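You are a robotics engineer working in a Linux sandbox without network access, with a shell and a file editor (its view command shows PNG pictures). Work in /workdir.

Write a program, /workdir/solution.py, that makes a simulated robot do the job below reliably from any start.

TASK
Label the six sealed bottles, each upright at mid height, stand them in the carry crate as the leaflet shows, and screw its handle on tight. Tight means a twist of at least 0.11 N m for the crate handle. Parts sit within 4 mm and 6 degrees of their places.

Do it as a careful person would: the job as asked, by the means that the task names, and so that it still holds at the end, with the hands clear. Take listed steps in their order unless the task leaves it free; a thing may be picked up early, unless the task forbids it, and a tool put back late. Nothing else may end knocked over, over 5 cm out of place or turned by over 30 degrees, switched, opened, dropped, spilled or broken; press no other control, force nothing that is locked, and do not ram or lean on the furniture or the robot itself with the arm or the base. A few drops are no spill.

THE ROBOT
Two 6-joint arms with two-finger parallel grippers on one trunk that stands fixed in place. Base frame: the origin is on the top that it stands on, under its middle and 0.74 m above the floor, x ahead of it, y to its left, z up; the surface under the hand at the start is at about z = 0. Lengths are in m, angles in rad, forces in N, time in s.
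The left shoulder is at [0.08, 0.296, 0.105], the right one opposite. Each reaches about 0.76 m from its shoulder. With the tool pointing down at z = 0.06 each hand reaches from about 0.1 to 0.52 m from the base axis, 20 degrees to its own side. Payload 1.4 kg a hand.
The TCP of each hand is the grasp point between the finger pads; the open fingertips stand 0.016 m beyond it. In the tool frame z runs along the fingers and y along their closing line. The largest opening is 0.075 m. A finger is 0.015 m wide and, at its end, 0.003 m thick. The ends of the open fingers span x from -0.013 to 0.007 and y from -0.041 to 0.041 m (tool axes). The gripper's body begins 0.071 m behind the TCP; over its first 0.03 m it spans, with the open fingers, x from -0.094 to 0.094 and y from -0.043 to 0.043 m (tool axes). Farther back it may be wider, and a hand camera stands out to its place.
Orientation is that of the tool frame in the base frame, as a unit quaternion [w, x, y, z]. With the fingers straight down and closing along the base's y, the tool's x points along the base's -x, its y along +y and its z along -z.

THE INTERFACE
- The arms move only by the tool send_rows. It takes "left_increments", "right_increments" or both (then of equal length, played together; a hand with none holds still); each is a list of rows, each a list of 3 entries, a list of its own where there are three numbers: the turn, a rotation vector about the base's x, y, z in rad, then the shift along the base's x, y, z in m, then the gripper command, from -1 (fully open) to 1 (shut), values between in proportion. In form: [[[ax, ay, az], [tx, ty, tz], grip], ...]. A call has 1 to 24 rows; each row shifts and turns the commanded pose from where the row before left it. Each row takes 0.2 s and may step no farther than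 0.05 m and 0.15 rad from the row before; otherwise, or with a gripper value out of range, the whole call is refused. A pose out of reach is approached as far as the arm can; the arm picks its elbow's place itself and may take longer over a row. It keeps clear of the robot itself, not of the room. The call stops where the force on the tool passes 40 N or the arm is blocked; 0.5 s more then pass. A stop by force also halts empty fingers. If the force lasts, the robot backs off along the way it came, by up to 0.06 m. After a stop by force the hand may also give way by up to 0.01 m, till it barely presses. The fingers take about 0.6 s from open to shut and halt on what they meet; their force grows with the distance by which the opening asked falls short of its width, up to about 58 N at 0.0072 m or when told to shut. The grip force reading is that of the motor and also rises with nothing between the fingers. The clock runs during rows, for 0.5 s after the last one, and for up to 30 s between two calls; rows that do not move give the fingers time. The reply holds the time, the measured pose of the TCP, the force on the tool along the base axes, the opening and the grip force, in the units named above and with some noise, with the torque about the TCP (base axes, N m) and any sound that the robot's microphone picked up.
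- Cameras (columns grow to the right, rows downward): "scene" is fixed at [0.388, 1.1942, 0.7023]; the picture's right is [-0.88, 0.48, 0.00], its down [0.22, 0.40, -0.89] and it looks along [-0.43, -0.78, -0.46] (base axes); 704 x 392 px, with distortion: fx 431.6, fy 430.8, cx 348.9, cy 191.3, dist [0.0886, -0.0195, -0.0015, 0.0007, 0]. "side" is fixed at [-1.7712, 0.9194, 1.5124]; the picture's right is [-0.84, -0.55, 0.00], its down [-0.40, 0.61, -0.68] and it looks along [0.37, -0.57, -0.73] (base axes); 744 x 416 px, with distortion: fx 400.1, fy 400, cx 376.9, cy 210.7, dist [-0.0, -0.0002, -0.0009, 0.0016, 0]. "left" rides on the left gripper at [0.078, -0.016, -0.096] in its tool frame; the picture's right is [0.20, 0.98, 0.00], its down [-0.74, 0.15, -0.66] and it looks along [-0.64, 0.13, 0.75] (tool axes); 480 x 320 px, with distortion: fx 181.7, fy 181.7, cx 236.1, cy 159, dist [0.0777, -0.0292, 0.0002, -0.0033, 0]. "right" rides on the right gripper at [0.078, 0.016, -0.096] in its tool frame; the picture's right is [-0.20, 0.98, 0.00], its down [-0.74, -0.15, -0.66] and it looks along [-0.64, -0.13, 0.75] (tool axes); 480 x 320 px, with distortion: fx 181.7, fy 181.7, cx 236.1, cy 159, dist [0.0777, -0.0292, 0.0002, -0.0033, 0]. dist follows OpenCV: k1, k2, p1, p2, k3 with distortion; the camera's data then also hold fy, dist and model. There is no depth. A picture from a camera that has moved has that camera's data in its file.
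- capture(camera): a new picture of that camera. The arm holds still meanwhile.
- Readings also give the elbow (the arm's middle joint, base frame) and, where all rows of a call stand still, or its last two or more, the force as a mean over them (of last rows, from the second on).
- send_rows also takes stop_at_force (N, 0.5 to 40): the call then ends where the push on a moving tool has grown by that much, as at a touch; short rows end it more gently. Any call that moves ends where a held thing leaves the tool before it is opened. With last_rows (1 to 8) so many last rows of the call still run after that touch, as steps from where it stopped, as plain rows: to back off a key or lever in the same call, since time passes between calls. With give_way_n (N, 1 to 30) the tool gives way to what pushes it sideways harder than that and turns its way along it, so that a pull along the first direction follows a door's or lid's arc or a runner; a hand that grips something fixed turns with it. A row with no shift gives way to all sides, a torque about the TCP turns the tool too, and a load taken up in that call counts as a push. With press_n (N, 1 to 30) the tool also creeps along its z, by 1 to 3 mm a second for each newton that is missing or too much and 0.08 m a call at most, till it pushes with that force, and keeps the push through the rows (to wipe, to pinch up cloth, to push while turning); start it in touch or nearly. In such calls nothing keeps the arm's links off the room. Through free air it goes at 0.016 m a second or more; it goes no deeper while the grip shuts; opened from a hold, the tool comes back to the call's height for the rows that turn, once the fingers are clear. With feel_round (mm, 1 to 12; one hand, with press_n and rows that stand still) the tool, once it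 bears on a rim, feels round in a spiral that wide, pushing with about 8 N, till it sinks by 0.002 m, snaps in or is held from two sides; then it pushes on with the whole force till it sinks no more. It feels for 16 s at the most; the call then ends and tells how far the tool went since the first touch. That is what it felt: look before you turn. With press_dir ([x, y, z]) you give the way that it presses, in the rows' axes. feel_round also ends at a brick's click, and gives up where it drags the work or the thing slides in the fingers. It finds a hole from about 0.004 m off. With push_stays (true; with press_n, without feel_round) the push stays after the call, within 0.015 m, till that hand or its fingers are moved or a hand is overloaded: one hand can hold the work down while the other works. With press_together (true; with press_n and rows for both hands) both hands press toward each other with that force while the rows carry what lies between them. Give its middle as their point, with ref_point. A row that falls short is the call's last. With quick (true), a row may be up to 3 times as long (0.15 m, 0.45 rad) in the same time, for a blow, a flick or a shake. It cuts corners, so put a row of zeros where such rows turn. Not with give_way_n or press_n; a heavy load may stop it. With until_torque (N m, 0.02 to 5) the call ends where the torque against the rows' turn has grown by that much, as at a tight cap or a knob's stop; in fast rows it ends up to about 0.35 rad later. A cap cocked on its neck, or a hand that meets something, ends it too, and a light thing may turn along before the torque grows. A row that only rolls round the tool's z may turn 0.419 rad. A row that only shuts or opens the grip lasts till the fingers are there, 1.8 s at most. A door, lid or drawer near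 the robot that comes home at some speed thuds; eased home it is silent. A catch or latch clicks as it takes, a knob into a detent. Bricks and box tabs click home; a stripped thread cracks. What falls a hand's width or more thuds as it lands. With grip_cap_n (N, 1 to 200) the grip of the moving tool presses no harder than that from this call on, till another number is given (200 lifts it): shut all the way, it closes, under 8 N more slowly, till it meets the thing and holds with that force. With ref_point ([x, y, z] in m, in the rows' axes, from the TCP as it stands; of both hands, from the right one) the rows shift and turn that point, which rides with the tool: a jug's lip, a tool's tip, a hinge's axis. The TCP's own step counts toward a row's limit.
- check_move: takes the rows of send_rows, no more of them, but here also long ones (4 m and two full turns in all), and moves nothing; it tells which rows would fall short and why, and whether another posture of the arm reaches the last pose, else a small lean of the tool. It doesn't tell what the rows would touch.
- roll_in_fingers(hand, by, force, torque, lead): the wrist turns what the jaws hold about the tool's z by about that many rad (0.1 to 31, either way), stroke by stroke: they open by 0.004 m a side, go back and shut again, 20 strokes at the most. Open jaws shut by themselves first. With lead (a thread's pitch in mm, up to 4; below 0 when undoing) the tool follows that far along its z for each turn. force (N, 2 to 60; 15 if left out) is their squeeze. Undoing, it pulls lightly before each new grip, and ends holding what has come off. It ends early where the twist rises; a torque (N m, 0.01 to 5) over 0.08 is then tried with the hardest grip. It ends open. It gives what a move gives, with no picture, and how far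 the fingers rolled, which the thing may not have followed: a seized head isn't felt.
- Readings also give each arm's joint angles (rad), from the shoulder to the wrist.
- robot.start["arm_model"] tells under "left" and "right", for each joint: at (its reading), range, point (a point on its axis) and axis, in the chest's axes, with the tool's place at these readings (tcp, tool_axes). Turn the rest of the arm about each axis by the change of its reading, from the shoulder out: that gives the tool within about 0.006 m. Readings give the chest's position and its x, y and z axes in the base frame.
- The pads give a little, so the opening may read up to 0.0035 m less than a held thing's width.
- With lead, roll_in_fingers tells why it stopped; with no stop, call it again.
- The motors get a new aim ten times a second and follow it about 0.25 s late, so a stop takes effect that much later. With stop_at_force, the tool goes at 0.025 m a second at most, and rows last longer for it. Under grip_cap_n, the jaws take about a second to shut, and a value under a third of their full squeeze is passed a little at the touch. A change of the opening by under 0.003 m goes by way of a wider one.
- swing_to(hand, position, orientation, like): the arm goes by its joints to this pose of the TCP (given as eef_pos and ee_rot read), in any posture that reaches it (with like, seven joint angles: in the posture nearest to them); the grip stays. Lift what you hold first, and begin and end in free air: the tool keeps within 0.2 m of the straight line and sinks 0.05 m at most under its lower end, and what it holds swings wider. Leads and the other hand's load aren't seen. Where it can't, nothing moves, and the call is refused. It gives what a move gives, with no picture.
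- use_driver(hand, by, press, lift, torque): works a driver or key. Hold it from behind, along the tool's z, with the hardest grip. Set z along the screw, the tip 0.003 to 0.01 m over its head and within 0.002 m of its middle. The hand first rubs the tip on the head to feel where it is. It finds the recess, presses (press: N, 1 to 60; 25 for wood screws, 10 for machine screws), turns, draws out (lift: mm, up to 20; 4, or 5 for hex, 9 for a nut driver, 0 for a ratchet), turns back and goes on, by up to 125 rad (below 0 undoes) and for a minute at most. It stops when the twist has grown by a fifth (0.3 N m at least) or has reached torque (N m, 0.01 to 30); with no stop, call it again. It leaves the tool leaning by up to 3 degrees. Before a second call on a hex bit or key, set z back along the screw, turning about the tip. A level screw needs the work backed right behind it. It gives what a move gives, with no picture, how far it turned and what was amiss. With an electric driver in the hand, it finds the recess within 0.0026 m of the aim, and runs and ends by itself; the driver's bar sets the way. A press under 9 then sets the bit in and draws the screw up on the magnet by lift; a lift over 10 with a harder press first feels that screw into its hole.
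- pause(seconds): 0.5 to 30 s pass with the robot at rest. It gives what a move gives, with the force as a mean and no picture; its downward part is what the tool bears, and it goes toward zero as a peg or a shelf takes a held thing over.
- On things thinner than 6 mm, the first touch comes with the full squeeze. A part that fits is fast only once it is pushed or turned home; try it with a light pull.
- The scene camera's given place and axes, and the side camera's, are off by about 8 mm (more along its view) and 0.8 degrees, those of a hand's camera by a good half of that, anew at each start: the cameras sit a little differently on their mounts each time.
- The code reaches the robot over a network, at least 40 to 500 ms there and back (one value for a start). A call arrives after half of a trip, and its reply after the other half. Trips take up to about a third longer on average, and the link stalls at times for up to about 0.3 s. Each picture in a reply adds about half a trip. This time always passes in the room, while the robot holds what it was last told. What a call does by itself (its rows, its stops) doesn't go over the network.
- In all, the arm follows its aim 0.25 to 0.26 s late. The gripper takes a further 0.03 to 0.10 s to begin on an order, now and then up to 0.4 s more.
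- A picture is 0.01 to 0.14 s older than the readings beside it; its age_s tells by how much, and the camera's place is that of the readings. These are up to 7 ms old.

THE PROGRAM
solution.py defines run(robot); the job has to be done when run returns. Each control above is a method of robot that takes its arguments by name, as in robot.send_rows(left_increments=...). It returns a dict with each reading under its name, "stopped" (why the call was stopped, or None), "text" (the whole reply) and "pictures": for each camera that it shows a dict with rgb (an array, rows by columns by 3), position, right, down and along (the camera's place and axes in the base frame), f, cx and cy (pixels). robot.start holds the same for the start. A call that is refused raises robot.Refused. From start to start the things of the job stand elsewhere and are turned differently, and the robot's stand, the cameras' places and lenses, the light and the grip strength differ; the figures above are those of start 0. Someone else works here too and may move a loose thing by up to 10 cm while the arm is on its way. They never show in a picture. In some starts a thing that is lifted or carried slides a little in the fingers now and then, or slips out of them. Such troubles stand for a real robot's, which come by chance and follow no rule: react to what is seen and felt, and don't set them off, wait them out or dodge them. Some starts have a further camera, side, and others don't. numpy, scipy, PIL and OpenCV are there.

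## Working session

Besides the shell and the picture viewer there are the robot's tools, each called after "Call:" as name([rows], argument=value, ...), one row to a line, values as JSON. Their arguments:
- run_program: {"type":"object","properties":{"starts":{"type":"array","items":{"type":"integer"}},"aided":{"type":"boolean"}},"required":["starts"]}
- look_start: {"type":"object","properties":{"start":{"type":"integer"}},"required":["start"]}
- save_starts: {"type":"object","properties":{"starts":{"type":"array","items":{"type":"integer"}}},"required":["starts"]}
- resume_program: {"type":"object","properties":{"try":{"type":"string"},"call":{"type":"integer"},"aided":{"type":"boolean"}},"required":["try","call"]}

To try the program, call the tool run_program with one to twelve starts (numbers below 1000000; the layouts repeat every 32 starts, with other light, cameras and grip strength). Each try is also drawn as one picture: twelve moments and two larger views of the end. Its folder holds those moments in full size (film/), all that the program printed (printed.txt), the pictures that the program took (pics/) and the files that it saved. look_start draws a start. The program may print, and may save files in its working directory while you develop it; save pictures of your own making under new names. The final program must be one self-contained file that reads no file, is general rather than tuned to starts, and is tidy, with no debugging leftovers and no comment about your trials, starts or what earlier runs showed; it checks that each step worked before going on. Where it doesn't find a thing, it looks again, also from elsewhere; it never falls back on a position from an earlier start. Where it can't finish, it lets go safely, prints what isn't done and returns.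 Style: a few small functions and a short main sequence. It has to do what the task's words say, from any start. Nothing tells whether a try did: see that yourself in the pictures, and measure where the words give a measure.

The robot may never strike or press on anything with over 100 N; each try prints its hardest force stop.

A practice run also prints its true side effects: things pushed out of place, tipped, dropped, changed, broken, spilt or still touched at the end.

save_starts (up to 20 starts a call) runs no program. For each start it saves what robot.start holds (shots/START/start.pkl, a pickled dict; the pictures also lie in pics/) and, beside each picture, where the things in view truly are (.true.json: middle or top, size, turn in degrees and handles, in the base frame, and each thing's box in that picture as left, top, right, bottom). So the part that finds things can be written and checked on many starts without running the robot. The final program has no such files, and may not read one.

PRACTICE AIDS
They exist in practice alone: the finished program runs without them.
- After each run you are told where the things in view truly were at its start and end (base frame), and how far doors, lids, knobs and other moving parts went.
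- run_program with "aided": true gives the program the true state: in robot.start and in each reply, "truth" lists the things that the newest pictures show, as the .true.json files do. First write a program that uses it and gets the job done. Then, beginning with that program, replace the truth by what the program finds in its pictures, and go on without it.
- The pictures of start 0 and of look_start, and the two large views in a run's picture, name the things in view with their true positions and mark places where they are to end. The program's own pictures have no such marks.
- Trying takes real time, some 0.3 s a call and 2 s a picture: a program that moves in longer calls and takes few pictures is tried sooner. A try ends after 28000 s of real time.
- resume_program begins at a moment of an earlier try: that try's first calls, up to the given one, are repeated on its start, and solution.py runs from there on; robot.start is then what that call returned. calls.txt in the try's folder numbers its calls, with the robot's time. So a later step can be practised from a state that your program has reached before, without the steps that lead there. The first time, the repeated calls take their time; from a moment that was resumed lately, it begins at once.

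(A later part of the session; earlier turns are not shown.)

```bash
cd /workdir; cat src/e_motion.py src/f_survey.py
```

```text
# ---------------------------------------------------------------- planning

ARM_BALLS = [np.array([[0, 0, z, 42] for z in (60, 120, 180, 250)]) * MM,
             np.array([[0, 0, 0, 45]] + [[-60, 0, z, 34] for z in (20, 70, 120, 170, 220)]) * MM,
             np.array([[0, 0, 0, 40], [-55, 0, 74, 40], [0, 0, 74, 37]]) * MM]
PALM_BALLS = np.array([[-44, 0, -100, 33], [-44, 0, -135, 33], [86, -17, -104, 18]]
                      + [[x, y, -78, 17] for x in (-80, -55, -30, -5) for y in (-32, 0, 32)]
                      + [[x, -12, -115, 11] for x in (0, 20, 40, 60)]) * MM
FINGER_BALLS = np.array([[4, 2, 14, 2], [-6, 2, 12, 2], [3, 3, 4, 3], [-11, 3, 2, 3], [2, 4, -9, 4], [-19, 4, -9, 4],
                         [0, 7, -24, 7], [-30, 6, -24, 6], [-2, 10, -40, 10], [-25, 10, -40, 10], [-48, 8, -42, 8],
                         [-4, 13, -56, 13], [-35, 13, -58, 13], [-75, 12, -60, 12]]) * MM
LOAD_BALLS = {BOTTLE: np.vstack([[[0, 0, z, 26] for z in (26, 45, 65, 85, 103)], np.c_[ring(19, 6, 8)[:, :3], [7] * 8]]) * MM,
              HANDLE: np.array([[0, 0, z, 8] for z in range(6, 140, 16)] + [[22, 0, 147, 10], [-22, 0, 147, 10]]) * MM,
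              LABEL: np.array([[0, -16, -4, 6], [0, 16, -4, 6]]) * MM}
TRUNK = Thing(Shape([cylinder(54, (0, 45)), cylinder(40, (45, 110)), Solid((-160, 24), (-28, 28), (110, 900))]), np.eye(4))
PEDESTAL = Thing(Shape([cylinder(55, (0, 150)), slab(38, 102, (0, 6))]), shift(*BASE))
SKYLINE = 0.18
HIGHWAY = ik(tool_pose(polar(0, 0.28, 0.34), 0, 42 * DEG))
SPARE = 0.06
AMPLE = 0.014


def hand_balls(gap, load=None):
    """Balls (x, y, z, radius in tool axes) that cover the hand and what it holds."""
    balls = [PALM_BALLS] + [(FINGER_BALLS + [0, gap / 2, 0, 0]) * [1, s, 1, 1] for s in SIGNS]
    if load is not None:
        balls.append(np.c_[apply(load.pose, LOAD_BALLS[load.shape][:, :3]), LOAD_BALLS[load.shape][:, 3]])
    return np.vstack(balls)


def clearances(arm, postures, balls, things):
    """Per posture, the room round arm and hand, and the hand's height over the table."""
    sets = ARM_BALLS + [balls]
    centres = [s[:, :3] @ np.swapaxes(T[:, :3, :3], 1, 2) + T[:, None, :3, 3]
               for s, T in zip(sets, arm.frames(postures))]
    points, radii = np.concatenate(centres, 1), np.vstack(sets)[:, 3]
    hand, low, high = centres[-1], points.min((0, 1)) - 0.16, points.max((0, 1)) + 0.16
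    room = [(t.distance(points) - radii).min(1) for t in [TRUNK] + things
            if t is TRUNK or ((low < t.place) & (t.place < high))[:2].all()]
    room.append((PEDESTAL.distance(hand) - balls[:, 3]).min(1))
    room.append((np.linalg.norm(hand[:, :, None] - centres[0][:, None], axis=3) - balls[:, 3:] - 0.036).min((1, 2)))
    return np.min(room, 0), (hand[..., 2] - balls[:, 3]).min(1)


def between(a, b, step=0.04):
    return np.linspace(a, b, int(abs(b - a).max() / step) + 2)


def straight(A, B, step=0.01):
    """Poses along a straight move from A to B, without A."""
    move, swing = step_between(A, B)
    n = int(max(np.linalg.norm(move) / step, np.linalg.norm(swing) / (10 * step))) + 1
    return [about(A[:3, 3], twist(t * np.r_[move, swing])) @ A for t in np.arange(1, n + 1) / n]


def leant(T, angle, point=None):
    """A pose swung about a point, so that whatever hangs down moves away from the arm's base."""
    point = T[:3, 3] if point is None else point
    return about(point, turn(2, bearing(point)) @ turn(1, -angle) @ turn(2, -bearing(point))) @ T


def room_for(arm, legs, things):
    """The least room round legs of (poses, opening, load); below zero if one is out of reach."""
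    if not all(arm.reaches(*poses) for poses, _, _ in legs):
        return -1.0
    return min(clearances(arm, [arm.joints(T) for T in poses], hand_balls(gap, load), things)[0].min()
               for poses, gap, load in legs)


def choose(arm, plans, things, least=0.004):
    """The first plan with ample room, else the roomiest that has the least room, else None."""
    best = None
    for plan in plans:
        plan.room = min(room_for(arm, plan.legs, things), AMPLE)
        if plan.room > least:
            best, least = plan, plan.room
            if least == AMPLE:
                break
    return best


def way_up(arm, start, is_free):
    """Postures from start to the height at which the arm can swing round; a random tree finds the gaps."""
    rng, paths = np.random.default_rng(0), [[start]]
    for attempt in range(500):
        path = paths[-1]
        top = HIGHWAY - arm.offsets + [min(path[-1][0], 70 * DEG), 0, 0, 0, 0, 0]
        if is_free(path[-1], top):
            return path + [top]
        paths.sort(key=lambda path: arm.tool(path[-1])[2, 3])
        for _ in range(4):
            path = paths[int(len(paths) * rng.random() ** 0.5)] if attempt > 20 else [start]
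            T = shift(*rng.normal(0, 0.025, 2), rng.uniform(0, 0.05)) @ arm.tool(path[-1])
            T = about(T[:3, 3], turn(2, rng.normal(0, 0.15))) @ T
            vias = (arm.joints(leant(T, angle)) for angle in np.arange(rng.uniform(-0.1, 0.15), 0.4, 0.04))
            via = next((q for q in vias if joint_room(q) > SPARE), None)
            if via is not None and is_free(path[-1], via):
                paths.append(path + [via])
                break
    return None


def route(arm, goal, things):
    """Joint waypoints to a goal that keep clear, and high over the table where they can."""
    start, load = arm.aim, arm.load
    ends, balls = np.array([start, goal]), hand_balls(arm.gap, load)
    hangs = load is not None and load.shape is BOTTLE and load.pose[2, 2] < -0.4
    end_room = np.min(clearances(arm, ends, balls, things), 0)

    def is_free(a, b, floor=0.0):
        postures = between(a, b)
        room, height = clearances(arm, postures, balls, things)
        wanted = np.minimum(margin, (end_room - 0.002 + 0.04 * abs(postures[:, None] - ends).max(2)).min(1))
        upright = not hangs or (arm.tool(postures) @ load.pose)[:, 2, 2].min() > 0.68
        return upright and (np.minimum(room, height) >= wanted).all() and height.min() > floor

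    for margin in (0.022, 0.013, 0.006):
        if is_free(start, goal, SKYLINE * (np.linalg.norm(step_between(*fk(ends))[0]) > 0.12)):
            return [goal]
        out, back = way_up(arm, start, is_free), way_up(arm, goal, is_free)
        if out and back:
            path, short = out + back[::-1], [0]
            while short[-1] < len(path) - 1:
                here = short[-1]
                short.append(next(k for k in range(len(path) - 1, here, -1) if k == here + 1 or is_free(
                    path[here], path[k], SKYLINE * (here < len(out) <= k))))
            return [path[k] for k in short[1:]]
    raise Setback("no free way")


# --------------------------------------------------------------------- arm

OPEN = 0.075
SHIVER = np.array([12, 28, -30, 22, 18, 16]) * 0.001


class Arm:
    """One arm. Postures are joint readings; poses are true ones once offsets and base hold its errors."""

    def __init__(self, robot, hand):
        self.robot, self.hand, self.side = robot, hand, SIDE[hand]
        self.offsets, self.base, self.mount, self.gain, self.load = np.zeros(6), np.eye(4), MOUNT, 1.0, None
        self.read(robot.start)
        self.aim, self.jaws = self.q, 1 - 2 * min(self.gap, OPEN) / OPEN

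    def read(self, reply):
        w, x, y, z = reply[self.hand + "_ee_rot"]
        T = shift(*reply[self.hand + "_eef_pos"]) @ twist(np.r_[0, 0, 0, Rotation.from_quat([x, y, z, w]).as_rotvec()])
        self.q, self.gap = ik(T, self.side), reply[self.hand + "_finger_gap"]
        self.grip_force = reply[self.hand + "_gripper_force"]

    def frames(self, postures):
        return [self.base @ T for T in link_frames(postures + self.offsets, self.side)]

    def tool(self, postures):
        return self.frames(postures)[-1]

    @property
    def pose(self):
        return self.tool(self.q)

    @property
    def target(self):
        return self.tool(self.aim)

    def joints(self, T):
        return ik(inv(self.base) @ T, self.side) - self.offsets

    def reaches(self, *poses):
        return all(joint_room(self.joints(T)) > SPARE for T in poses)

    def eased(self, T, point=None, most=30 * DEG):
        """The pose, leant outward as little as the joints demand."""
        leaning = (leant(T, angle, point) for angle in np.arange(0, most + 1e-6, 2 * DEG))
        return next((P for P in leaning if joint_room(self.joints(P)) > 1.3 * SPARE), leant(T, most, point))

    def play(self, postures, **options):
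        """Send one row per posture. Gives the reason if the robot stopped short."""
        postures = np.array(postures)
        if joint_room(postures).min() < min(0.005, joint_room(self.aim)):
            raise Setback("out of reach")
        for k in range(0, len(postures), 24):
            part = np.vstack([self.aim, postures[k:k + 24]])
            poses = fk(part, self.side)
            rows = [[swing.tolist(), move.tolist(), self.jaws] for move, swing in map(step_between, poses, poses[1:])]
            try:
                reply = self.robot.send_rows(**{self.hand + "_increments": rows}, **options)
            except self.robot.Refused as refusal:
                raise Setback(f"a move was refused: {refusal}")
            self.read(reply)
            self.aim = part[-1]
            if reply["stopped"] or "out of reach" in reply["text"]:
                self.aim = self.q
                return reply["stopped"] or "out of reach"
        return None

    def spaced(self, waypoints, step=0.04):
        """Postures along joint waypoints, close enough together for one row each."""
        postures, a = [], self.aim
        for b in waypoints:
            poses = fk(np.linspace(a, b, 9), self.side)
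            size = max(max(np.linalg.norm(move) / step, np.linalg.norm(swing) / min(0.135, 8 * step))
                       for move, swing in map(step_between, poses, poses[1:]))
            postures += list(np.linspace(a, b, int(8 * size) + 2)[1:])
            a = b
        return postures

    def follow(self, waypoints, step=0.04):
        stopped = self.play(self.spaced(waypoints, step))
        if stopped:
            raise Setback(stopped)

    def glide(self, *poses, step=0.02):
        """Move in straight lines through poses."""
        legs = zip((self.target,) + poses, poses)
        self.follow([self.joints(T) for A, B in legs for T in straight(A, B, step)], 1.3 * step)

    def creep(self, T):
        """Glide to a pose close by, then take up the lag that friction leaves."""
        self.glide(T, step=0.005)
        self.play([self.aim + np.clip(self.aim - self.q, -0.02, 0.02)] * 2)

    def travel(self, T, things):
        if joint_room(self.joints(T)) < 0.01:
            raise Setback("out of reach")
        self.follow(route(self, self.joints(T), things))

    def settle(self, T, within=0.0012, tries=3):
        """Come to rest exactly at a nearby pose; a dying shiver undoes the joints' friction."""
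        q = self.joints(T)
        for _ in range(tries):
            lead = [self.joints(P) for P in straight(self.target, T, 0.015)]
            stopped = self.play(lead + [q + SHIVER * (1 - k / 10) * (-1) ** k for k in range(11)])
            if stopped:
                raise Setback(stopped)
            miss = np.linalg.norm(step_between(self.pose, T)[0])
            if miss > 0.025:
                raise Setback("something is in the way")
            self.aim = self.q
            if miss < within and abs(self.q - q).max() < 0.01:
                break

    def open(self, gap):
        self.jaws, self.load = 1 - 2 * min(gap / OPEN, 1), None
        self.play([self.aim] * 2)

    def squeeze(self, force):
        self.jaws = 1.0
        self.play([self.aim], grip_cap_n=force)

    def take(self, load, width, force, way, step=0.008):
        """Shut the fingers, check that they hold something of that width, and lift it along a way."""
        load.way, load.gap, load.first = [self.target, *way], self.gap, load.pose
        self.squeeze(force)
        self.play([self.aim] * 3)
        if abs(self.gap - width) > 0.004:
            raise Setback("the grip missed")
        self.load, load.width = load, self.gap
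        self.glide(*way, step=step)

    def look(self):
        view = View(self.robot.capture(camera=self.hand)["pictures"][self.hand], self.gap, self.gain)
        view.place(self.tool(view.q), self.mount)
        return view

    def rise(self, height):
        """Lift the hand straight up, leaning it outward as the arm's joints demand."""
        T = self.target
        frame = shift(*T[:3, 3]) @ turn(2, heading(T[:2, 3] - BASE * [1, self.side]))
        self.follow([self.joints(shift(z=t * (height - T[2, 3])) @ frame @ turn(1, -t * 32 * DEG) @ inv(frame) @ T)
                     for t in np.arange(1, 7) / 6])
# ------------------------------------------------------------------ survey

OUTLOOKS = ([(a, 0.17, 32, 70) for a in (-65, -40, -10, 20, 50, 80)]
            + [(a, 0.17, 32, 0) for a in (75, 50, 25, -5, -35, -60)]
            + [(a, 0.17, 32, -70) for a in (-65, -35, -5, 25, 50)] + [(a, 0.27, 24, -95) for a in (-30, -60)])

# For each shape: the least share of its edges that must be found, its hue and the least share of that.
LOOKS = {CRADLE: (0.22, "wood", 0.4), CRATE: (0.35, "white", 0), HANDLE: (0.12, "red", 0.25), RACK: (0.15, "dark", 0.08)}


class Table:
    """What the robot knows of the things on the table. A labelled bottle's x axis goes through its label."""

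    def __init__(self):
        self.crate = self.rack = self.cradle = self.handle = self.stand = self.bare = self.bench = None
        self.bottles, self.slots, self.mounted, self.stalls = [], list(SLOTS), False, 0

    @property
    def tight(self):
        """Two strokes in a row on the handle have stalled."""
        return self.stalls >= 2

    def things(self, *without):
        things = [t for t in [self.crate, self.rack, self.cradle, self.handle, self.stand] + self.bottles
                  if t is not None and t not in without]
        return things + [Thing(LABEL, self.rack.pose @ slot) for slot in self.slots if self.rack in things]

    def cell_of(self, bottle):
        misses = [np.linalg.norm((self.crate.pose @ cell)[:2, 3] - bottle.middle[:2]) for cell in CELLS]
        return int(np.argmin(misses)) if bottle.upright and min(misses) < 0.025 else None

    def loose(self):
        return [b for b in self.bottles if self.cell_of(b) is None]

    def crated(self):
        """The bottles in the crate, each with its cell."""
        return {b: CELLS[self.cell_of(b)] for b in self.bottles if self.cell_of(b) is not None}

    def bare_round(self, points):
        """How far the table's top reaches round points without an end or a leaflet."""
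        return sample(self.bare, (points[..., :2] - GRID[0, 0]) / CELL)

    def cradled(self, bottle):
        return not bottle.upright and np.linalg.norm((bottle.middle - self.cradle.point(0.02))[:2]) < 0.035


def park_right_arm(robot):
    arm = Arm(robot, "right")
    arm.rise(0.24)
    arm.follow([arm.joints(shift(0, -2 * BASE[1]) @ tool_pose(polar(-30 * DEG, 0.22, 0.32), -30 * DEG, 42 * DEG))])


def look_round(arm, things, skew):
    """Pictures of the whole table from above the bottles."""
    views = []
    for angle, radius, pitch, roll in OUTLOOKS:
        angle = (angle + skew) * DEG
        arm.travel(arm.eased(tool_pose(polar(angle, radius, 0.24), angle, pitch * DEG, roll * DEG)), things)
        if not views:
            arm.open(OPEN)
        views.append(arm.look())
    return views


def best_pose(views, thing, parts, poses, odds, others):
    """The number of the pose that some pictures support best; the colours of a bottle or a handle count as well."""
    support = sum(edge_support(view, parts, poses, others) for view in views) / len(views)
    if thing.shape is BOTTLE:
        support += 0.15 * (1 + bottle_evidence(views, [view.clear for view in views], thing.colour, poses))
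    if thing.shape is HANDLE:
        at = views[0].project(poses[:, None, :3, 3] + np.array([[-0.008], [-0.004], [0.006], [0.012]]) * poses[:, None, :3, 2])
        support += 0.04 * (sample(views[0].clear, at) * sample(views[0].hues["red"], at)) @ [-1, -1, 0.3, 0.3]
    return np.argmax(support * odds)


def lengthwise_error(view, pose):
    """How far a lying bottle is off along its axis; the top edge of its filling shows this best."""
    eye = apply(inv(pose), view.eye)
    spins, heights = np.meshgrid(heading(eye) + np.arange(-35, 36, 5) * DEG, FILLED + np.arange(-12, 12.1, 0.25) * MM)
    points = apply(pose, np.dstack([0.0235 * np.cos(spins), 0.0235 * np.sin(spins), heights]))
    blue = np.log(sample(view.smooth, view.project(points))[..., 2] + 10)
    rise = np.median(blue[6:] - blue[:-6], 1)
    return heights[3 + rise.argmax(), 0] - FILLED if rise.max() > 0.25 and 0.035 < eye[2] < FILLED else 0.0


def fit_thing(views, thing, others, parts=None):
    """The small move that brings a thing onto its images, and the share of its edges that are there.

    One close view takes the thing's distance from its height; two give both.
    """
    parts, start = parts or [(thing.shape, np.eye(4))], np.zeros(6)
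    if len(views) <= 2:
        moves = lattice((-20, 20, 2), (-20, 20, 2), (-12, 12, 3))
        poses = np.tile(thing.pose, (len(moves), 1, 1))
        poses[:, :3, 3] += moves * MM
        start[:3] = MM * moves[best_pose(views, thing, parts, poses, 1 - ((moves / [63, 63, 35]) ** 2).sum(1), others)]
    spin = 1e-5 if thing.shape is BOTTLE and thing.upright else 0.08
    pose, hits = fit_edges(views, parts, lambda x: about(thing.middle, twist(x)) @ thing.pose, start,
                           [0.01, 0.01, 0.005 if len(views) == 2 else 0.0015, 0.008, 0.008, spin], (4, 3, 2, 2, 1.5, 1.5), others)
    if thing.shape is BOTTLE and not thing.upright and len(views) == 1:
        pose = pose @ shift(z=lengthwise_error(views[0], pose))
    return pose @ inv(thing.pose), hits


def level_part(move, point):
    """The part of a move that keeps a thing flat on the table."""
    return about(point, on_table(*(apply(move, point) - point)[:2], heading(move[:3, 0])))


def find_thing(top, shape, guesses, before, others, contents=(), height=0.0):
    """Fit a shape at each guessed pose; the best one counts. What was seen from close by is sought near its place."""
    known = before is not None and before.confirmed
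    poses = [pose @ shift(z=height) for pose in guesses(top, before.place if known else None)]
    if before is not None and shape is CRATE:
        poses = [pose if pose[:3, 0] @ before.pose[:3, 0] > 0 else pose @ turn(2, np.pi) for pose in poses]
    rated = []
    for k, pose in enumerate([before.pose] + poses if known else poses):
        thing = Thing(shape, pose)
        move, hits = fit_thing(top.views, thing, others, [(shape, np.eye(4)), *contents])
        thing.pose, thing.confirmed = level_part(move, thing.middle) @ pose, known
        rated.append((hits * (1.2 if k == 0 else 1), thing))
    return max(rated, key=lambda pair: pair[0])[1]


def find_label(views, bottle, others, move=np.eye(4)):
    """Turn a bottle's x axis to its label. Gives the label's height on it, or None if none is in view."""
    spins, heights = np.meshgrid(np.arange(0, 360, 2) * DEG, np.arange(25, 126) * MM)
    outward = np.c_[np.cos(spins).ravel(), np.sin(spins).ravel(), np.zeros(spins.size)]
    points = apply(move @ bottle.pose, 0.0252 * outward + np.outer(heights, [0, 0, 1]))
    outward, total, count = outward @ (move @ bottle.pose)[:3, :3].T, 0.0, 0.3
    for view in views:
        _, saturation, value = cv2.cvtColor(sample(view.smooth, view.project(points))[None], cv2.COLOR_RGB2HSV)[0].T
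        seen = view.shows(points, others) * np.clip(5 * (unit(view.eye - points) * outward).sum(1) - 1, 0, 1)
        total, count = total + seen * np.clip(np.minimum((0.2 - saturation) / 0.08, (value - 50) / 30), -1, 1), count + seen
    unrolled = np.tile((total / count).reshape(spins.shape).astype(np.float32), 3)
    paper, margin = (cv2.blur(unrolled, size)[:, 180:360] for size in ((49, 41), (59, 51)))
    score = paper - 0.75 * margin
    best = np.clip(score - 0.96 * score.max(), 0, None)
    if score.max() < 0.25:
        return None
    bottle.pose, bottle.spin_known = bottle.pose @ turn(2, np.angle((best * np.exp(1j * spins)).sum())), True
    return (best * heights).sum() / best.sum()


def find_bar(views, handle):
    """Turn a standing handle to where its bar is reddest."""
    bar = patch((-26, 26), (-4, 4)) + [0, 0, BAR]
    handle.pose = max((handle.pose @ turn(2, yaw) for yaw in HALF_TURN),
                      key=lambda pose: sum(share(view, "red", apply(pose, bar)) for view in views))


def recognise(bottles, before):
    """Carry over what was known of the bottles to those seen now, nearest pairs first."""
    pairs = sorted(((np.linalg.norm(new.middle - old.middle), i, j) for i, new in enumerate(bottles)
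                    for j, old in enumerate(before) if new.colour == old.colour))
    while pairs:
        distance, i, j = pairs[0]
        new, old = bottles[i], before[j]
        new.labelled = old.labelled
        if old.spin_known and distance < 0.015 and new.pose[:3, 2] @ old.pose[:3, 2] > 0.9:
            new.pose, new.spin_known = shift(*(new.middle - old.middle)[:2]) @ old.pose, True
        pairs = [p for p in pairs if p[1] != i and p[2] != j]


def find_all(views, table):
    """Find everything in the views. Bottles that were in the crate stay there, wherever it is."""
    top, cells = Overhead(views), table.crated()
    table.crate = find_thing(top, CRATE, crate_guesses, table.crate, [], [(BOTTLE, cell) for cell in cells.values()])
    for bottle, cell in cells.items():
        bottle.pose = table.crate.pose @ cell
    loose = find_bottles(top, list(cells))
    if len(loose) + len(cells) < 6:
        raise Setback("a bottle is out of sight")
    recognise(loose, [b for b in table.bottles if b not in cells])
    table.bottles = bottles = loose + list(cells)
    table.cradle = find_thing(top, CRADLE, cradle_guesses, table.cradle, bottles)
    table.rack = find_thing(top, RACK, rack_guesses, table.rack, bottles)
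    if table.rack.pose[0, 0] > 0:
        table.rack.pose = table.rack.pose @ turn(2, np.pi)
    white = [top.hue("white", 0.045, (-8, 8), (-8, 8))[np.unravel_index(
        np.linalg.norm(GRID - (table.rack.pose @ slot)[:2, 3], axis=2).argmin(), GRID.shape[:2])] for slot in SLOTS]
    table.slots = [SLOTS[k] for k in np.argsort(white)[sum(b.labelled for b in bottles):]]
    if table.mounted:
        table.handle = Thing(HANDLE, shift(*table.crate.place[:2], table.handle.place[2]))
        find_bar(views, table.handle)
    else:
        table.handle = find_thing(top, HANDLE, handle_guesses, table.handle, bottles, height=0.01)
        table.stand = Thing(STAND, on_table(*table.handle.place[:2]))
    for bottle in loose:
        if not bottle.upright:
            bottle.pose[2, 3] = 0.043 if table.cradled(bottle) else 0.025
        move, _ = fit_thing(views, bottle, table.things(bottle))
        bottle.pose = level_part(move, bottle.middle) @ bottle.pose
        if bottle.labelled:
            find_label(views, bottle, table.things(bottle))
    bare = top.level(0.0)["table"] > 0.2
    for bottle in bottles:
        bare |= bottle.distance(np.dstack([GRID, np.full(bare.shape, 0.025)])) < 0.02
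    table.bare = cv2.distanceTransform(cv2.medianBlur(bare.astype(np.uint8), 5), cv2.DIST_L2, 5) * CELL


def survey(arm, table, skew):
    """Look at the whole table and find everything anew."""
    views = look_round(arm, table.things(), skew)
    arm.gain = white_balance(views)
    arm.offsets, arm.mount = calibrate(views)
    arm.base = base_error(arm.offsets)
    find_all(views, table)


def in_hand(arm, view):
    """What the hand holds, in the base frame."""
    return [] if arm.load is None else [Thing(arm.load.shape, view.tool @ arm.load.pose)]


def is_there(view, thing, pose, hits, others):
    """Whether the share of edges found, and the colours at a pose, are those of a thing."""
    core = apply(pose, thing.shape.bulk[0].core())
    if thing.shape is BOTTLE:
        mask = unhidden(view, [o for o in others if o.shape is BOTTLE and o.hides(core, view.eye).any()])
        return hits > 0.2 and bottle_evidence([view], [mask], thing.colour, pose[None])[0] > 0
    least_hits, hue, least_share = LOOKS[thing.shape]
    return hits > least_hits and share(view, hue, core, others) >= least_share and share(view, "table", core, others) < 0.2


def locate(arm, view, thing, others, parts=None, more=()):
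    """Find a thing near its place in a close picture, or more. Gives the move that brings planned poses along."""
    others = others + in_hand(arm, view)
    move, hits = fit_thing([view, *more], thing, others, parts)
    if not is_there(view, thing, move @ thing.pose, hits, others):
        raise Setback("a thing is not where it was")
    thing.pose, thing.confirmed = level_part(move, thing.middle) @ thing.pose, True
    return move


def check_load(arm, view, swing=15):
    """Measure how the held thing sits in the fingers; it may have slid, or swung by some degrees about their closing line.

    Gives the move, in tool axes, that makes up for it.
    """
    load, before = arm.load, arm.load.pose
    shape, start, spans = load.shape, np.zeros(6), (8, 5, 3, 2, 1.5)
    if shape is BOTTLE:
        facing_eye = turn(2, heading(apply(inv(view.tool @ before), view.eye)))
        shape = Shape(shape.solids, shape.bulk, [carried(facing_eye, CLOSE_EDGES)], shape.soft)
    parts = [(shape, np.eye(4))]
    if shape is not LABEL:
        slips = lattice((-12, 14, 2), (-6, 24, 2), (-swing, swing, 1.5))
        moves = np.insert(slips, [1, 2, 3], 0, 1) * [MM, 0, MM, 0, DEG, 0]
        poses = view.tool @ np.array([twist(move) for move in moves]) @ before
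        start = moves[best_pose([view], load.thing, parts, poses, 1 - ((slips / [40, 70, 2.7 * swing]) ** 2).sum(1), [])]
        spans = spans[2:]
    pose, _ = fit_edges([view], parts, lambda x: view.tool @ twist(start + x) @ before, np.zeros(6),
                        [0.002, 0.0005, 0.0015, 0.008, 0.04, 1e-5], spans)
    load.pose = inv(view.tool) @ pose
    return before @ inv(load.pose)
```

```bash
cd /workdir; cat src/j_handle.py src/k_main.py src/i_crate.py
```

```text
# ------------------------------------------------------------------ handle

ENGAGED, HANDY, PRELOAD = 0.052, 24 * DEG, 0.014
FORK, STROKE, SLACK = 0.028, 100 * DEG, 20 * DEG
TWIST, PRY, SAG = 0.2, 6.0, 0.0025
PECKS = np.array(sorted(([3.2 * i + 1.6 * j, 2.8 * j, 0] for i in range(-5, 6) for j in range(-3, 4)),
                        key=lambda offset: np.hypot(offset[0], 1.2 * offset[1]))) * MM


def way_to_stud(arm, crate, load, yaw):
    """The tool's poses that lower the held handle's foot toward the stud; high up the handle may lean."""
    feet = [crate.point(z=height) for height in (0.18, 0.155, 0.13, 0.11, 0.09, 0.07)]
    return [arm.eased(shift(*foot) @ turn(2, yaw) @ inv(load.pose), foot, max(0.0, 4 * (foot[2] - 0.08))) for foot in feet]


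def draw_plan(arm, handle, quarter, slack, pitch):
    """Grip the bar across or by its ends and draw the handle from its stand."""
    bar, (gap, width) = handle.point(z=BAR), ((0.045, 0.015), (OPEN, 0.058))[quarter % 2]
    turned = about(bar, turn(2, slack)) @ handle.pose
    grip = tool_pose(bar, heading(turned[:3, 0]) + quarter * np.pi / 2, pitch)
    ready, drawn = arm.eased(shift(z=0.03) @ grip @ shift(z=-0.02)), shift(z=0.034) @ grip
    lifted, load = arm.eased(shift(z=0.02) @ drawn), as_load(handle, grip, turned)
    handy = as_load(handle, grip @ turn(1, pitch - HANDY), turned) if pitch > HANDY + 8 * DEG else load
    aside = about(polar(0, 0, 0), turn(2, -0.05 / reach(bar))) @ ready
    return Plan(aside=aside, ready=ready, grip=grip, drawn=drawn, lifted=lifted, load=load, handy=handy, gap=gap, width=width,
                legs=[([aside, ready, grip], gap, None), ([drawn], width, None), ([lifted], width, load)])


def draw_plans(arm, handle):
    quarters = sorted(range(4), key=lambda q: abs(wrap(heading(handle.pose[:3, 0]) + q * np.pi / 2 - bearing(handle.place))))
    for slack, pitch, quarter in product((0, 15, -15), (24, 30, 37, 44, 52, 60), quarters[:2]):
        yield draw_plan(arm, handle, quarter, slack * DEG, pitch * DEG)


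def take_handle(arm, table, plan):
    handle = table.handle
    aside = go_to(arm, table, plan.aside, plan.gap)
    move = locate(arm, go_to(arm, table, plan.ready), handle, table.things(handle), more=[aside])
    arm.settle(move @ plan.grip)
    arm.take(plan.load, plan.width, 40, [move @ plan.drawn, arm.eased(move @ plan.lifted)], 0.004)


def regrip_plan(arm, spot, wanted):
    """With the handle's foot on a spot, the hand swings round the bar till the handle has the wanted pose in it."""
    held = inv(arm.load.pose)
    standing = on_table(*spot[:2], bearing(spot) - facing(held))
    path = [standing @ held, *straight(standing @ held, standing @ inv(wanted), 0.004)]
    hover, clear = (arm.eased(shift(z=0.025) @ T) for T in (path[0], path[-1]))
    return Plan(spot=spot, hover=hover, path=path, clear=clear, legs=[([hover, *path[::4], clear], arm.gap, None)])


def regrip(arm, table, wanted):
    """Give the held handle another pose in the fingers, if it is far from that."""
    for _ in range(3):
        if abs(step_between(arm.load.pose, wanted)[1][1]) < 7 * DEG:
            return
        spots = free_spots(arm, table, table.handle, [])
        plan = choose(arm, (regrip_plan(arm, spot, wanted) for spot in spots), table.things(table.handle))
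        if plan is None:
            raise Setback("no room to take the handle anew")
        arm.travel(plan.hover, table.things(table.handle))
        pressed = shift(z=0.012 - sink(arm, shift(z=0.012) @ plan.path[0], 0.028) - PRELOAD)
        arm.glide(pressed @ plan.path[0], step=0.004)
        arm.squeeze(4)
        arm.glide(*(pressed @ T for T in plan.path), step=0.004)
        arm.squeeze(40)
        arm.load.pose = wanted
        arm.glide(plan.clear, step=0.006)
        check_load(arm, arm.look(), 33)


def stud_plan(arm, crate, side):
    """Look at the crate from a side, then lower the held handle between the rows."""
    yaw, back = bearing(crate.place) - facing(inv(arm.load.pose)), bearing(crate.place) + side
    path = way_to_stud(arm, crate, arm.load, yaw)
    look = arm.eased(shift(-0.135 * np.cos(back), -0.135 * np.sin(back), 0.01) @ path[-1])
    return Plan(look=look, yaw=yaw, legs=[([look, path[0]], arm.gap, arm.load), (path, arm.gap, None)])


def sink(arm, hover, depth):
    """Lower the tool gently from a pose. Tells how far it really got."""
    arm.play([arm.joints(shift(z=-t * depth) @ hover) + 0.15 * SHIVER * (-1) ** k
              for k, t in enumerate(np.minimum(np.arange(1, 11) / 7, 1))] + [arm.joints(shift(z=-depth) @ hover)])
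    return hover[2, 3] - arm.pose[2, 3]


def peck(arm, hover, offsets, deepest):
    """Lower the held handle here and there, till its foot goes in, but not too deep. Tells whether it did."""
    for offset in offsets:
        top = shift(*offset) @ hover
        arm.settle(top, 0.001, 2)
        depth = sink(arm, top, 0.017)
        if depth > 0.0115:
            depth = sink(arm, shift(z=-0.017) @ top, 0.013) + 0.017
            if depth < deepest:
                arm.glide(shift(z=-depth) @ top, step=0.004)
                return True
        arm.glide(top, step=0.008)
    return False


def feel_for_stud(arm, table, plan, offsets):
    """The handle's foot sinks a little on the stud, more when it slips over it, most on the bridge beside it."""
    handle, crate = table.handle, table.crate
    view = go_to(arm, table, plan.look, None, handle)
    check_load(arm, view)
    path = way_to_stud(arm, crate, arm.load, plan.yaw)
    move = shift(*SAG * unit(crate.place - [*BASE, 0])) @ locate_crate(arm, view, table)
    path = [arm.eased(move @ T) for T in path]
    along = crate.pose[:3, 0] * np.sign(crate.pose[:3, 0] @ path[-1][:3, 2])
    beside = [arm.eased(shift(*-0.028 * along) @ T) for T in path]
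    arm.travel(beside[0], table.things(handle))
    arm.glide(*beside[1:], step=0.008)
    arm.settle(beside[-1], 0.002)
    bridge = sink(arm, beside[-1], 0.033)
    arm.glide(beside[-1], step=0.008)
    found = peck(arm, shift(z=0.023 - bridge) @ path[-1], apply(turn(2, heading(along)), offsets), 0.0216)
    if not found:
        arm.glide(*beside[::-1], step=0.008)
    return found


def mount_handle(arm, table):
    plan = choose(arm, (stud_plan(arm, table.crate, side * DEG) for side in (0, 25, -25, 50, -50)), table.things(table.handle), -0.004)
    if plan is None:
        raise Setback("the stud is out of reach")
    if not any(feel_for_stud(arm, table, plan, PECKS[:count] + [x * MM, y * MM, 0])
               for count, x, y in ((19, 0, 0), (19, 1.6, 0.9), (31, 1.6, -0.9))):
        raise Setback("the handle does not go onto its stud")
    table.handle.pose = on_table(*table.crate.place[:2], heading((arm.pose @ arm.load.pose)[:3, 0])) @ shift(z=ENGAGED)
    table.mounted = True
    arm.open(arm.load.gap)
    arm.glide(arm.eased(shift(z=0.045) @ arm.target), step=0.008)


def stroke_plan(arm, handle, pitch):
    """The half-open fingers straddle the bar and turn it clockwise, like a fork."""
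    bar = handle.point(z=BAR + 0.001)
    across = wrap(2 * (bearing(bar) - heading(handle.pose[:3, 0]) + 30 * DEG)) / 2 - 30 * DEG
    first = max(np.arctan2(np.sin(across) * np.cos(pitch), np.cos(across)), -STROKE)
    poses = [tool_pose(bar, bearing(bar), pitch, roll) for roll in np.linspace(first, STROKE, 5)]
    over = [arm.eased(shift(z=0.045) @ T) for T in (poses[0], poses[-1])]
    return Plan(pitch=pitch, first=first, entry=poses[0], over=over[0], legs=[(poses + over, 0.045, None)])


def turn_bar(arm, entry, angle):
    """Roll the hand slowly by an angle. Tells whether it stalled: the twist rose, or the bar pries the fingers apart."""
    for part in np.array_split(np.arange(0.02, angle, 0.02), int(angle / 0.48) + 1):
        stopped = arm.play([arm.joints(entry @ turn(2, roll)) for roll in part], until_torque=TWIST)
        if stopped or arm.grip_force > PRY:
            return not stopped or "torque" in stopped
    return False


def tighten(arm, table):
    """One stroke on the handle."""
    handle = table.handle
    plan = choose(arm, (stroke_plan(arm, handle, pitch * DEG) for pitch in (18, 22, 27, 32, 38)), table.things(handle), -0.004)
    if plan is None:
        raise Setback("the handle is out of reach")
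    view = go_to(arm, table, plan.over, 0.045)
    if not handle.confirmed:
        find_bar([view], handle)
    move = locate(arm, view, handle, table.bottles)
    plan = stroke_plan(arm, handle, plan.pitch)
    arm.glide(plan.over)
    entry = shift(z=apply(move, handle.middle)[2] - handle.middle[2]) @ plan.entry
    arm.settle(entry, 0.002)
    arm.open(FORK)
    table.stalls = table.stalls + 1 if turn_bar(arm, entry, STROKE - plan.first) else 0
    handle.pose[:3, :3] = turn(2, heading(np.cross(arm.pose[:3, 1], [0, 0, 1])) + SLACK)[:3, :3]
    arm.open(0.045)
    arm.glide(arm.eased(shift(z=0.045) @ arm.target), step=0.015)


def handle_step(arm, table):
    """Do the next piece of screwing on the handle. Tells whether there was one."""
    if table.tight:
        return False
    if not table.mounted:
        plan = choose(arm, draw_plans(arm, table.handle), table.things(table.handle), 0.001)
        if plan is None:
            raise Setback("the handle cannot be got at")
        take_handle(arm, table, plan)
        regrip(arm, table, plan.handy.pose)
        mount_handle(arm, table)
    else:
        tighten(arm, table)
    return True
# -------------------------------------------------------------------- main

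def put_back(arm, table):
    """Return what the hand holds to where it was taken from."""
    load = arm.load
    if load.shape is HANDLE:
        regrip(arm, table, load.first)
    check_load(arm, go_to(arm, table, load.way[-1], None, load.thing))
    *down, home = (arm.eased(T @ load.first @ inv(load.pose)) for T in load.way[::-1])
    arm.glide(*down, step=0.008)
    if load.shape is not HANDLE:
        arm.settle(down[-1])
        arm.glide(shift(z=-0.002) @ home, step=0.004)
    elif not peck(arm, shift(z=0.004) @ down[-1], PECKS[:19], np.inf):
        raise Setback("the handle does not go back into its stand")
    arm.open(load.gap)


def back_off(arm):
    clear = arm.eased(shift(z=0.045) @ arm.target)
    if arm.reaches(clear):
        arm.glide(clear, step=0.008)


def let_go(arm, table):
    """After a setback: set down what the hand still holds, open it and draw it back."""
    load = arm.load
    if load is not None and abs(arm.gap - load.width) < 0.005:
        back_off(arm)
        if load.shape is BOTTLE and not load.thing.upright and load.width < 0.04:
            stand_down(arm, table, load.thing)
        else:
            put_back(arm, table)
    else:
        arm.open(min(arm.gap + 0.012, OPEN))
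    back_off(arm)


def attempt(action, *arguments):
    """Tells whether an action went through."""
    try:
        action(*arguments)
        return True
    except Setback as trouble:
        print(f"setback: {trouble}")
        return False


def work(arm, table, skew, budget):
    survey(arm, table, skew)
    for _ in budget:
        if not (labelling_step(arm, table) or crating_step(arm, table) or handle_step(arm, table)):
            return


def report(table):
    missing = {"bottles to label": 6 - sum(b.labelled for b in table.bottles), "bottles to crate": 6 - len(table.crated()),
               "handle to screw tight": int(not table.tight)}
    print("not done: " + ", ".join(f"{n} {what}" for what, n in missing.items() if n) if any(missing.values()) else "done")


def run(robot):
    park_right_arm(robot)
    arm, table = Arm(robot, "left"), Table()
    arm.rise(0.24)
    budget = iter(range(100))
    for skew in (0, 6, -6, 3, -3, 9, -9, 0):
        if attempt(work, arm, table, skew, budget):
            break
        if not attempt(let_go, arm, table):
            attempt(let_go, arm, table)
    attempt(arm.travel, fk(HIGHWAY + [-60 * DEG, 0, 0, 0, 0, 0]), table.things())
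    report(table)
# ------------------------------------------------------------------- crate

CRATE_PITCH = 15
# A bottle's way into a cell: its bottom's shift toward the side it leans to and its height (mm), its lean (degrees).
ENTRY = [(-5, 74, 15), (-5, 54, 15), (-5, 45, 15), (-5, 39, 15), (4, 35, 15), (3, 27, 8), (1, 17, 4), (0, 8, 2), (0, 0, 0)]
# How far (mm) the hand may trail each of the later ones before the bottle counts as stuck.
TRAIL = (7, 7, 7.5, 11, 13, 13, 11)
RETRIES = np.array([[0, 0], [0, 4], [0, -4], [-7, 0], [7, 0], [-5, 6], [-5, -6], [5, 6], [5, -6]]) * MM


def row_of(table, colour):
    """The numbers of the cells for a colour. Amber takes the row toward the robot, unless a row is begun."""
    begun = [(table.cell_of(b) < 3) == (b.colour == "amber") for b in table.bottles if table.cell_of(b) is not None]
    amber_first = begun[0] if begun else table.crate.pose[0, 1] < 0
    return range(3) if amber_first == (colour == "amber") else range(3, 6)


def grip_yaw(table, bottle):
    """From where to grip a standing bottle so that its label looks outward when the hand faces the crate."""
    cell = table.crate.pose @ CELLS[row_of(table, bottle.colour)[1]]
    return bearing(cell[:3, 3]) + heading(bottle.pose[:3, 0]) - heading(cell[:3, 0])


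def way_in(arm, cell, side, load):
    """The tool's poses for the ENTRY into a cell; the low edge of the leaning bottom finds the opening."""
    frame = shift(*cell[:3, 3]) @ turn(2, side)
    upright = inv(frame) @ cell @ inv(load.pose)
    return [arm.eased(frame @ shift(s * MM, 0, z * MM) @ turn(1, lean * DEG) @ upright,
                      apply(frame, [0, 0, max(z * MM, 0.03)]), 4 * DEG) for s, z, lean in ENTRY]


def entry_plan(arm, cell, pitch, aside, side):
    """Bring a bottle to a cell from a side; its grip has a pitch and is turned aside from facing the cell."""
    cap = apply(cell, [0, 0, CAP_HEIGHT])
    load = as_load(Thing(BOTTLE, cell), tool_pose(cap, bearing(cap) + aside, pitch))
    path = way_in(arm, cell, side, load)
    look = arm.eased(shift(0.07 * np.cos(side), 0.07 * np.sin(side)) @ path[0])
    clear = arm.eased(path[-1] @ shift(z=-0.045))
    return Plan(cell=cell, side=side, look=look, load=load,
                legs=[([look], CAP_GAP, load), (path[::2], CAP_GAP, None), ([path[-1], clear], 0.042, None)])


def open_sides(table, cell):
    """The directions in which no crated bottle stands beside a cell, those toward the arm first."""
    gaps = np.array([b.place - cell[:3, 3] for b in table.crated()] + [[1, 1, 0]])[:, :2]
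    for side in bearing(cell[:3, 3]) + np.pi + ASIDE * 1.25:
        lane = np.outer(np.arange(0, 0.1, 0.01), [np.cos(side), np.sin(side)])
        if np.linalg.norm(gaps[:, None] - lane, axis=2).min() > 0.054:
            yield side


def crate_plans(arm, table, bottles, number):
    """Ways to take one of some standing bottles to a cell with its label outward."""
    cell, fixed = table.crate.pose @ CELLS[number], table.things(table.crate, *table.loose())
    for pitch, aside in product((CRATE_PITCH, 19, 24), ASIDE[:7] * 0.75):
        entries = (entry_plan(arm, cell, pitch * DEG, aside, side) for side in open_sides(table, cell))
        for entry in islice((e for e in entries if room_for(arm, e.legs, fixed) > 0.005), 2):
            for bottle in bottles:
                pick = pick_plan(arm, bottle, bottle.pose @ inv(entry.load.pose))
                if arm.reaches(pick.ready, pick.grip, pick.lifted):
                    yield Plan(pick=pick, entry=entry, number=number, legs=pick.legs + entry.legs)


def lower_in(arm, path):
    """Go down a way in with a light shiver. If the bottle sticks, go back up and tell so."""
    for k, trail in enumerate(TRAIL, 1):
        poses = straight(path[k - 1], path[k], 0.002)
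        arm.play([arm.joints(T) + 0.3 * SHIVER * (-1) ** n for n, T in enumerate(poses)] + [arm.joints(path[k])])
        if arm.pose[2, 3] - path[k][2, 3] > trail * MM:
            arm.glide(*path[k - 1::-1], step=0.006)
            return False
    return True


def put_in_crate(arm, table, plan):
    bottle, entry = plan.pick.bottle, plan.entry
    for attempt, offset in enumerate(RETRIES):
        if attempt % 3 == 0:
            if attempt:
                arm.glide(entry.look, step=0.01)
            view = arm.look() if attempt else go_to(arm, table, entry.look, None, bottle)
            if set_down_if_slid(arm, table, view):
                return
            cell = table.crate.pose @ CELLS[plan.number]
            cell = locate_crate(arm, view, table) @ cell
        path = way_in(arm, shift(*apply(turn(2, entry.side), [*offset, 0])) @ cell, entry.side, arm.load)
        arm.glide(path[0], step=0.01)
        arm.settle(path[1], 0.001)
        if lower_in(arm, path[1:]):
            break
    else:
        arm.glide(path[0], entry.look, step=0.01)
        raise Setback("the bottle does not go into its cell")
    arm.glide(shift(z=-0.003) @ path[-1], step=0.004)
    bottle.pose = table.crate.pose @ CELLS[plan.number]
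    arm.open(0.042)
    arm.glide(arm.eased(path[-1] @ shift(z=-0.045)), step=0.01)


def locate_crate(arm, view, table):
    """Locate the crate together with the bottles in it."""
    crated = table.crated()
    others = table.things(table.crate, arm.load.thing, *crated)
    move = locate(arm, view, table.crate, others, [(CRATE, np.eye(4))] + [(BOTTLE, cell) for cell in crated.values()])
    for bottle, cell in crated.items():
        bottle.pose = table.crate.pose @ cell
    return move


def crating_step(arm, table):
    """Do the next piece of filling the crate, far cells first. Tells whether there was one."""
    taken = [table.cell_of(b) for b in table.bottles]
    empty = [n for n in range(6) if n not in taken]
    if not empty:
        return False
    number = max(empty, key=lambda n: reach((table.crate.pose @ CELLS[n])[:3, 3]))
    bottles = [b for b in table.loose() if number in row_of(table, b.colour)]
    bottles.sort(key=lambda b: np.linalg.norm(b.middle - table.crate.place))
    blocked = []
    for plan in crate_plans(arm, table, [b for b in bottles if b.upright and b.spin_known], number):
        if room_for(arm, plan.pick.legs, table.things(*table.loose())) > 0.002:
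            plan.in_way = [b for b in table.loose() if b is not plan.pick.bottle and room_for(arm, plan.legs, [b]) < 0.007]
            if not plan.in_way:
                pick_up(arm, table, plan.pick)
                put_in_crate(arm, table, plan)
                return True
            blocked.append(plan)
    plan = min(blocked, key=lambda p: len(p.in_way), default=Plan(in_way=[], legs=[]))
    if not move_bottle(arm, table, plan.in_way + bottles, plan.legs):
        raise Setback("no bottle can be got at")
    return True
```

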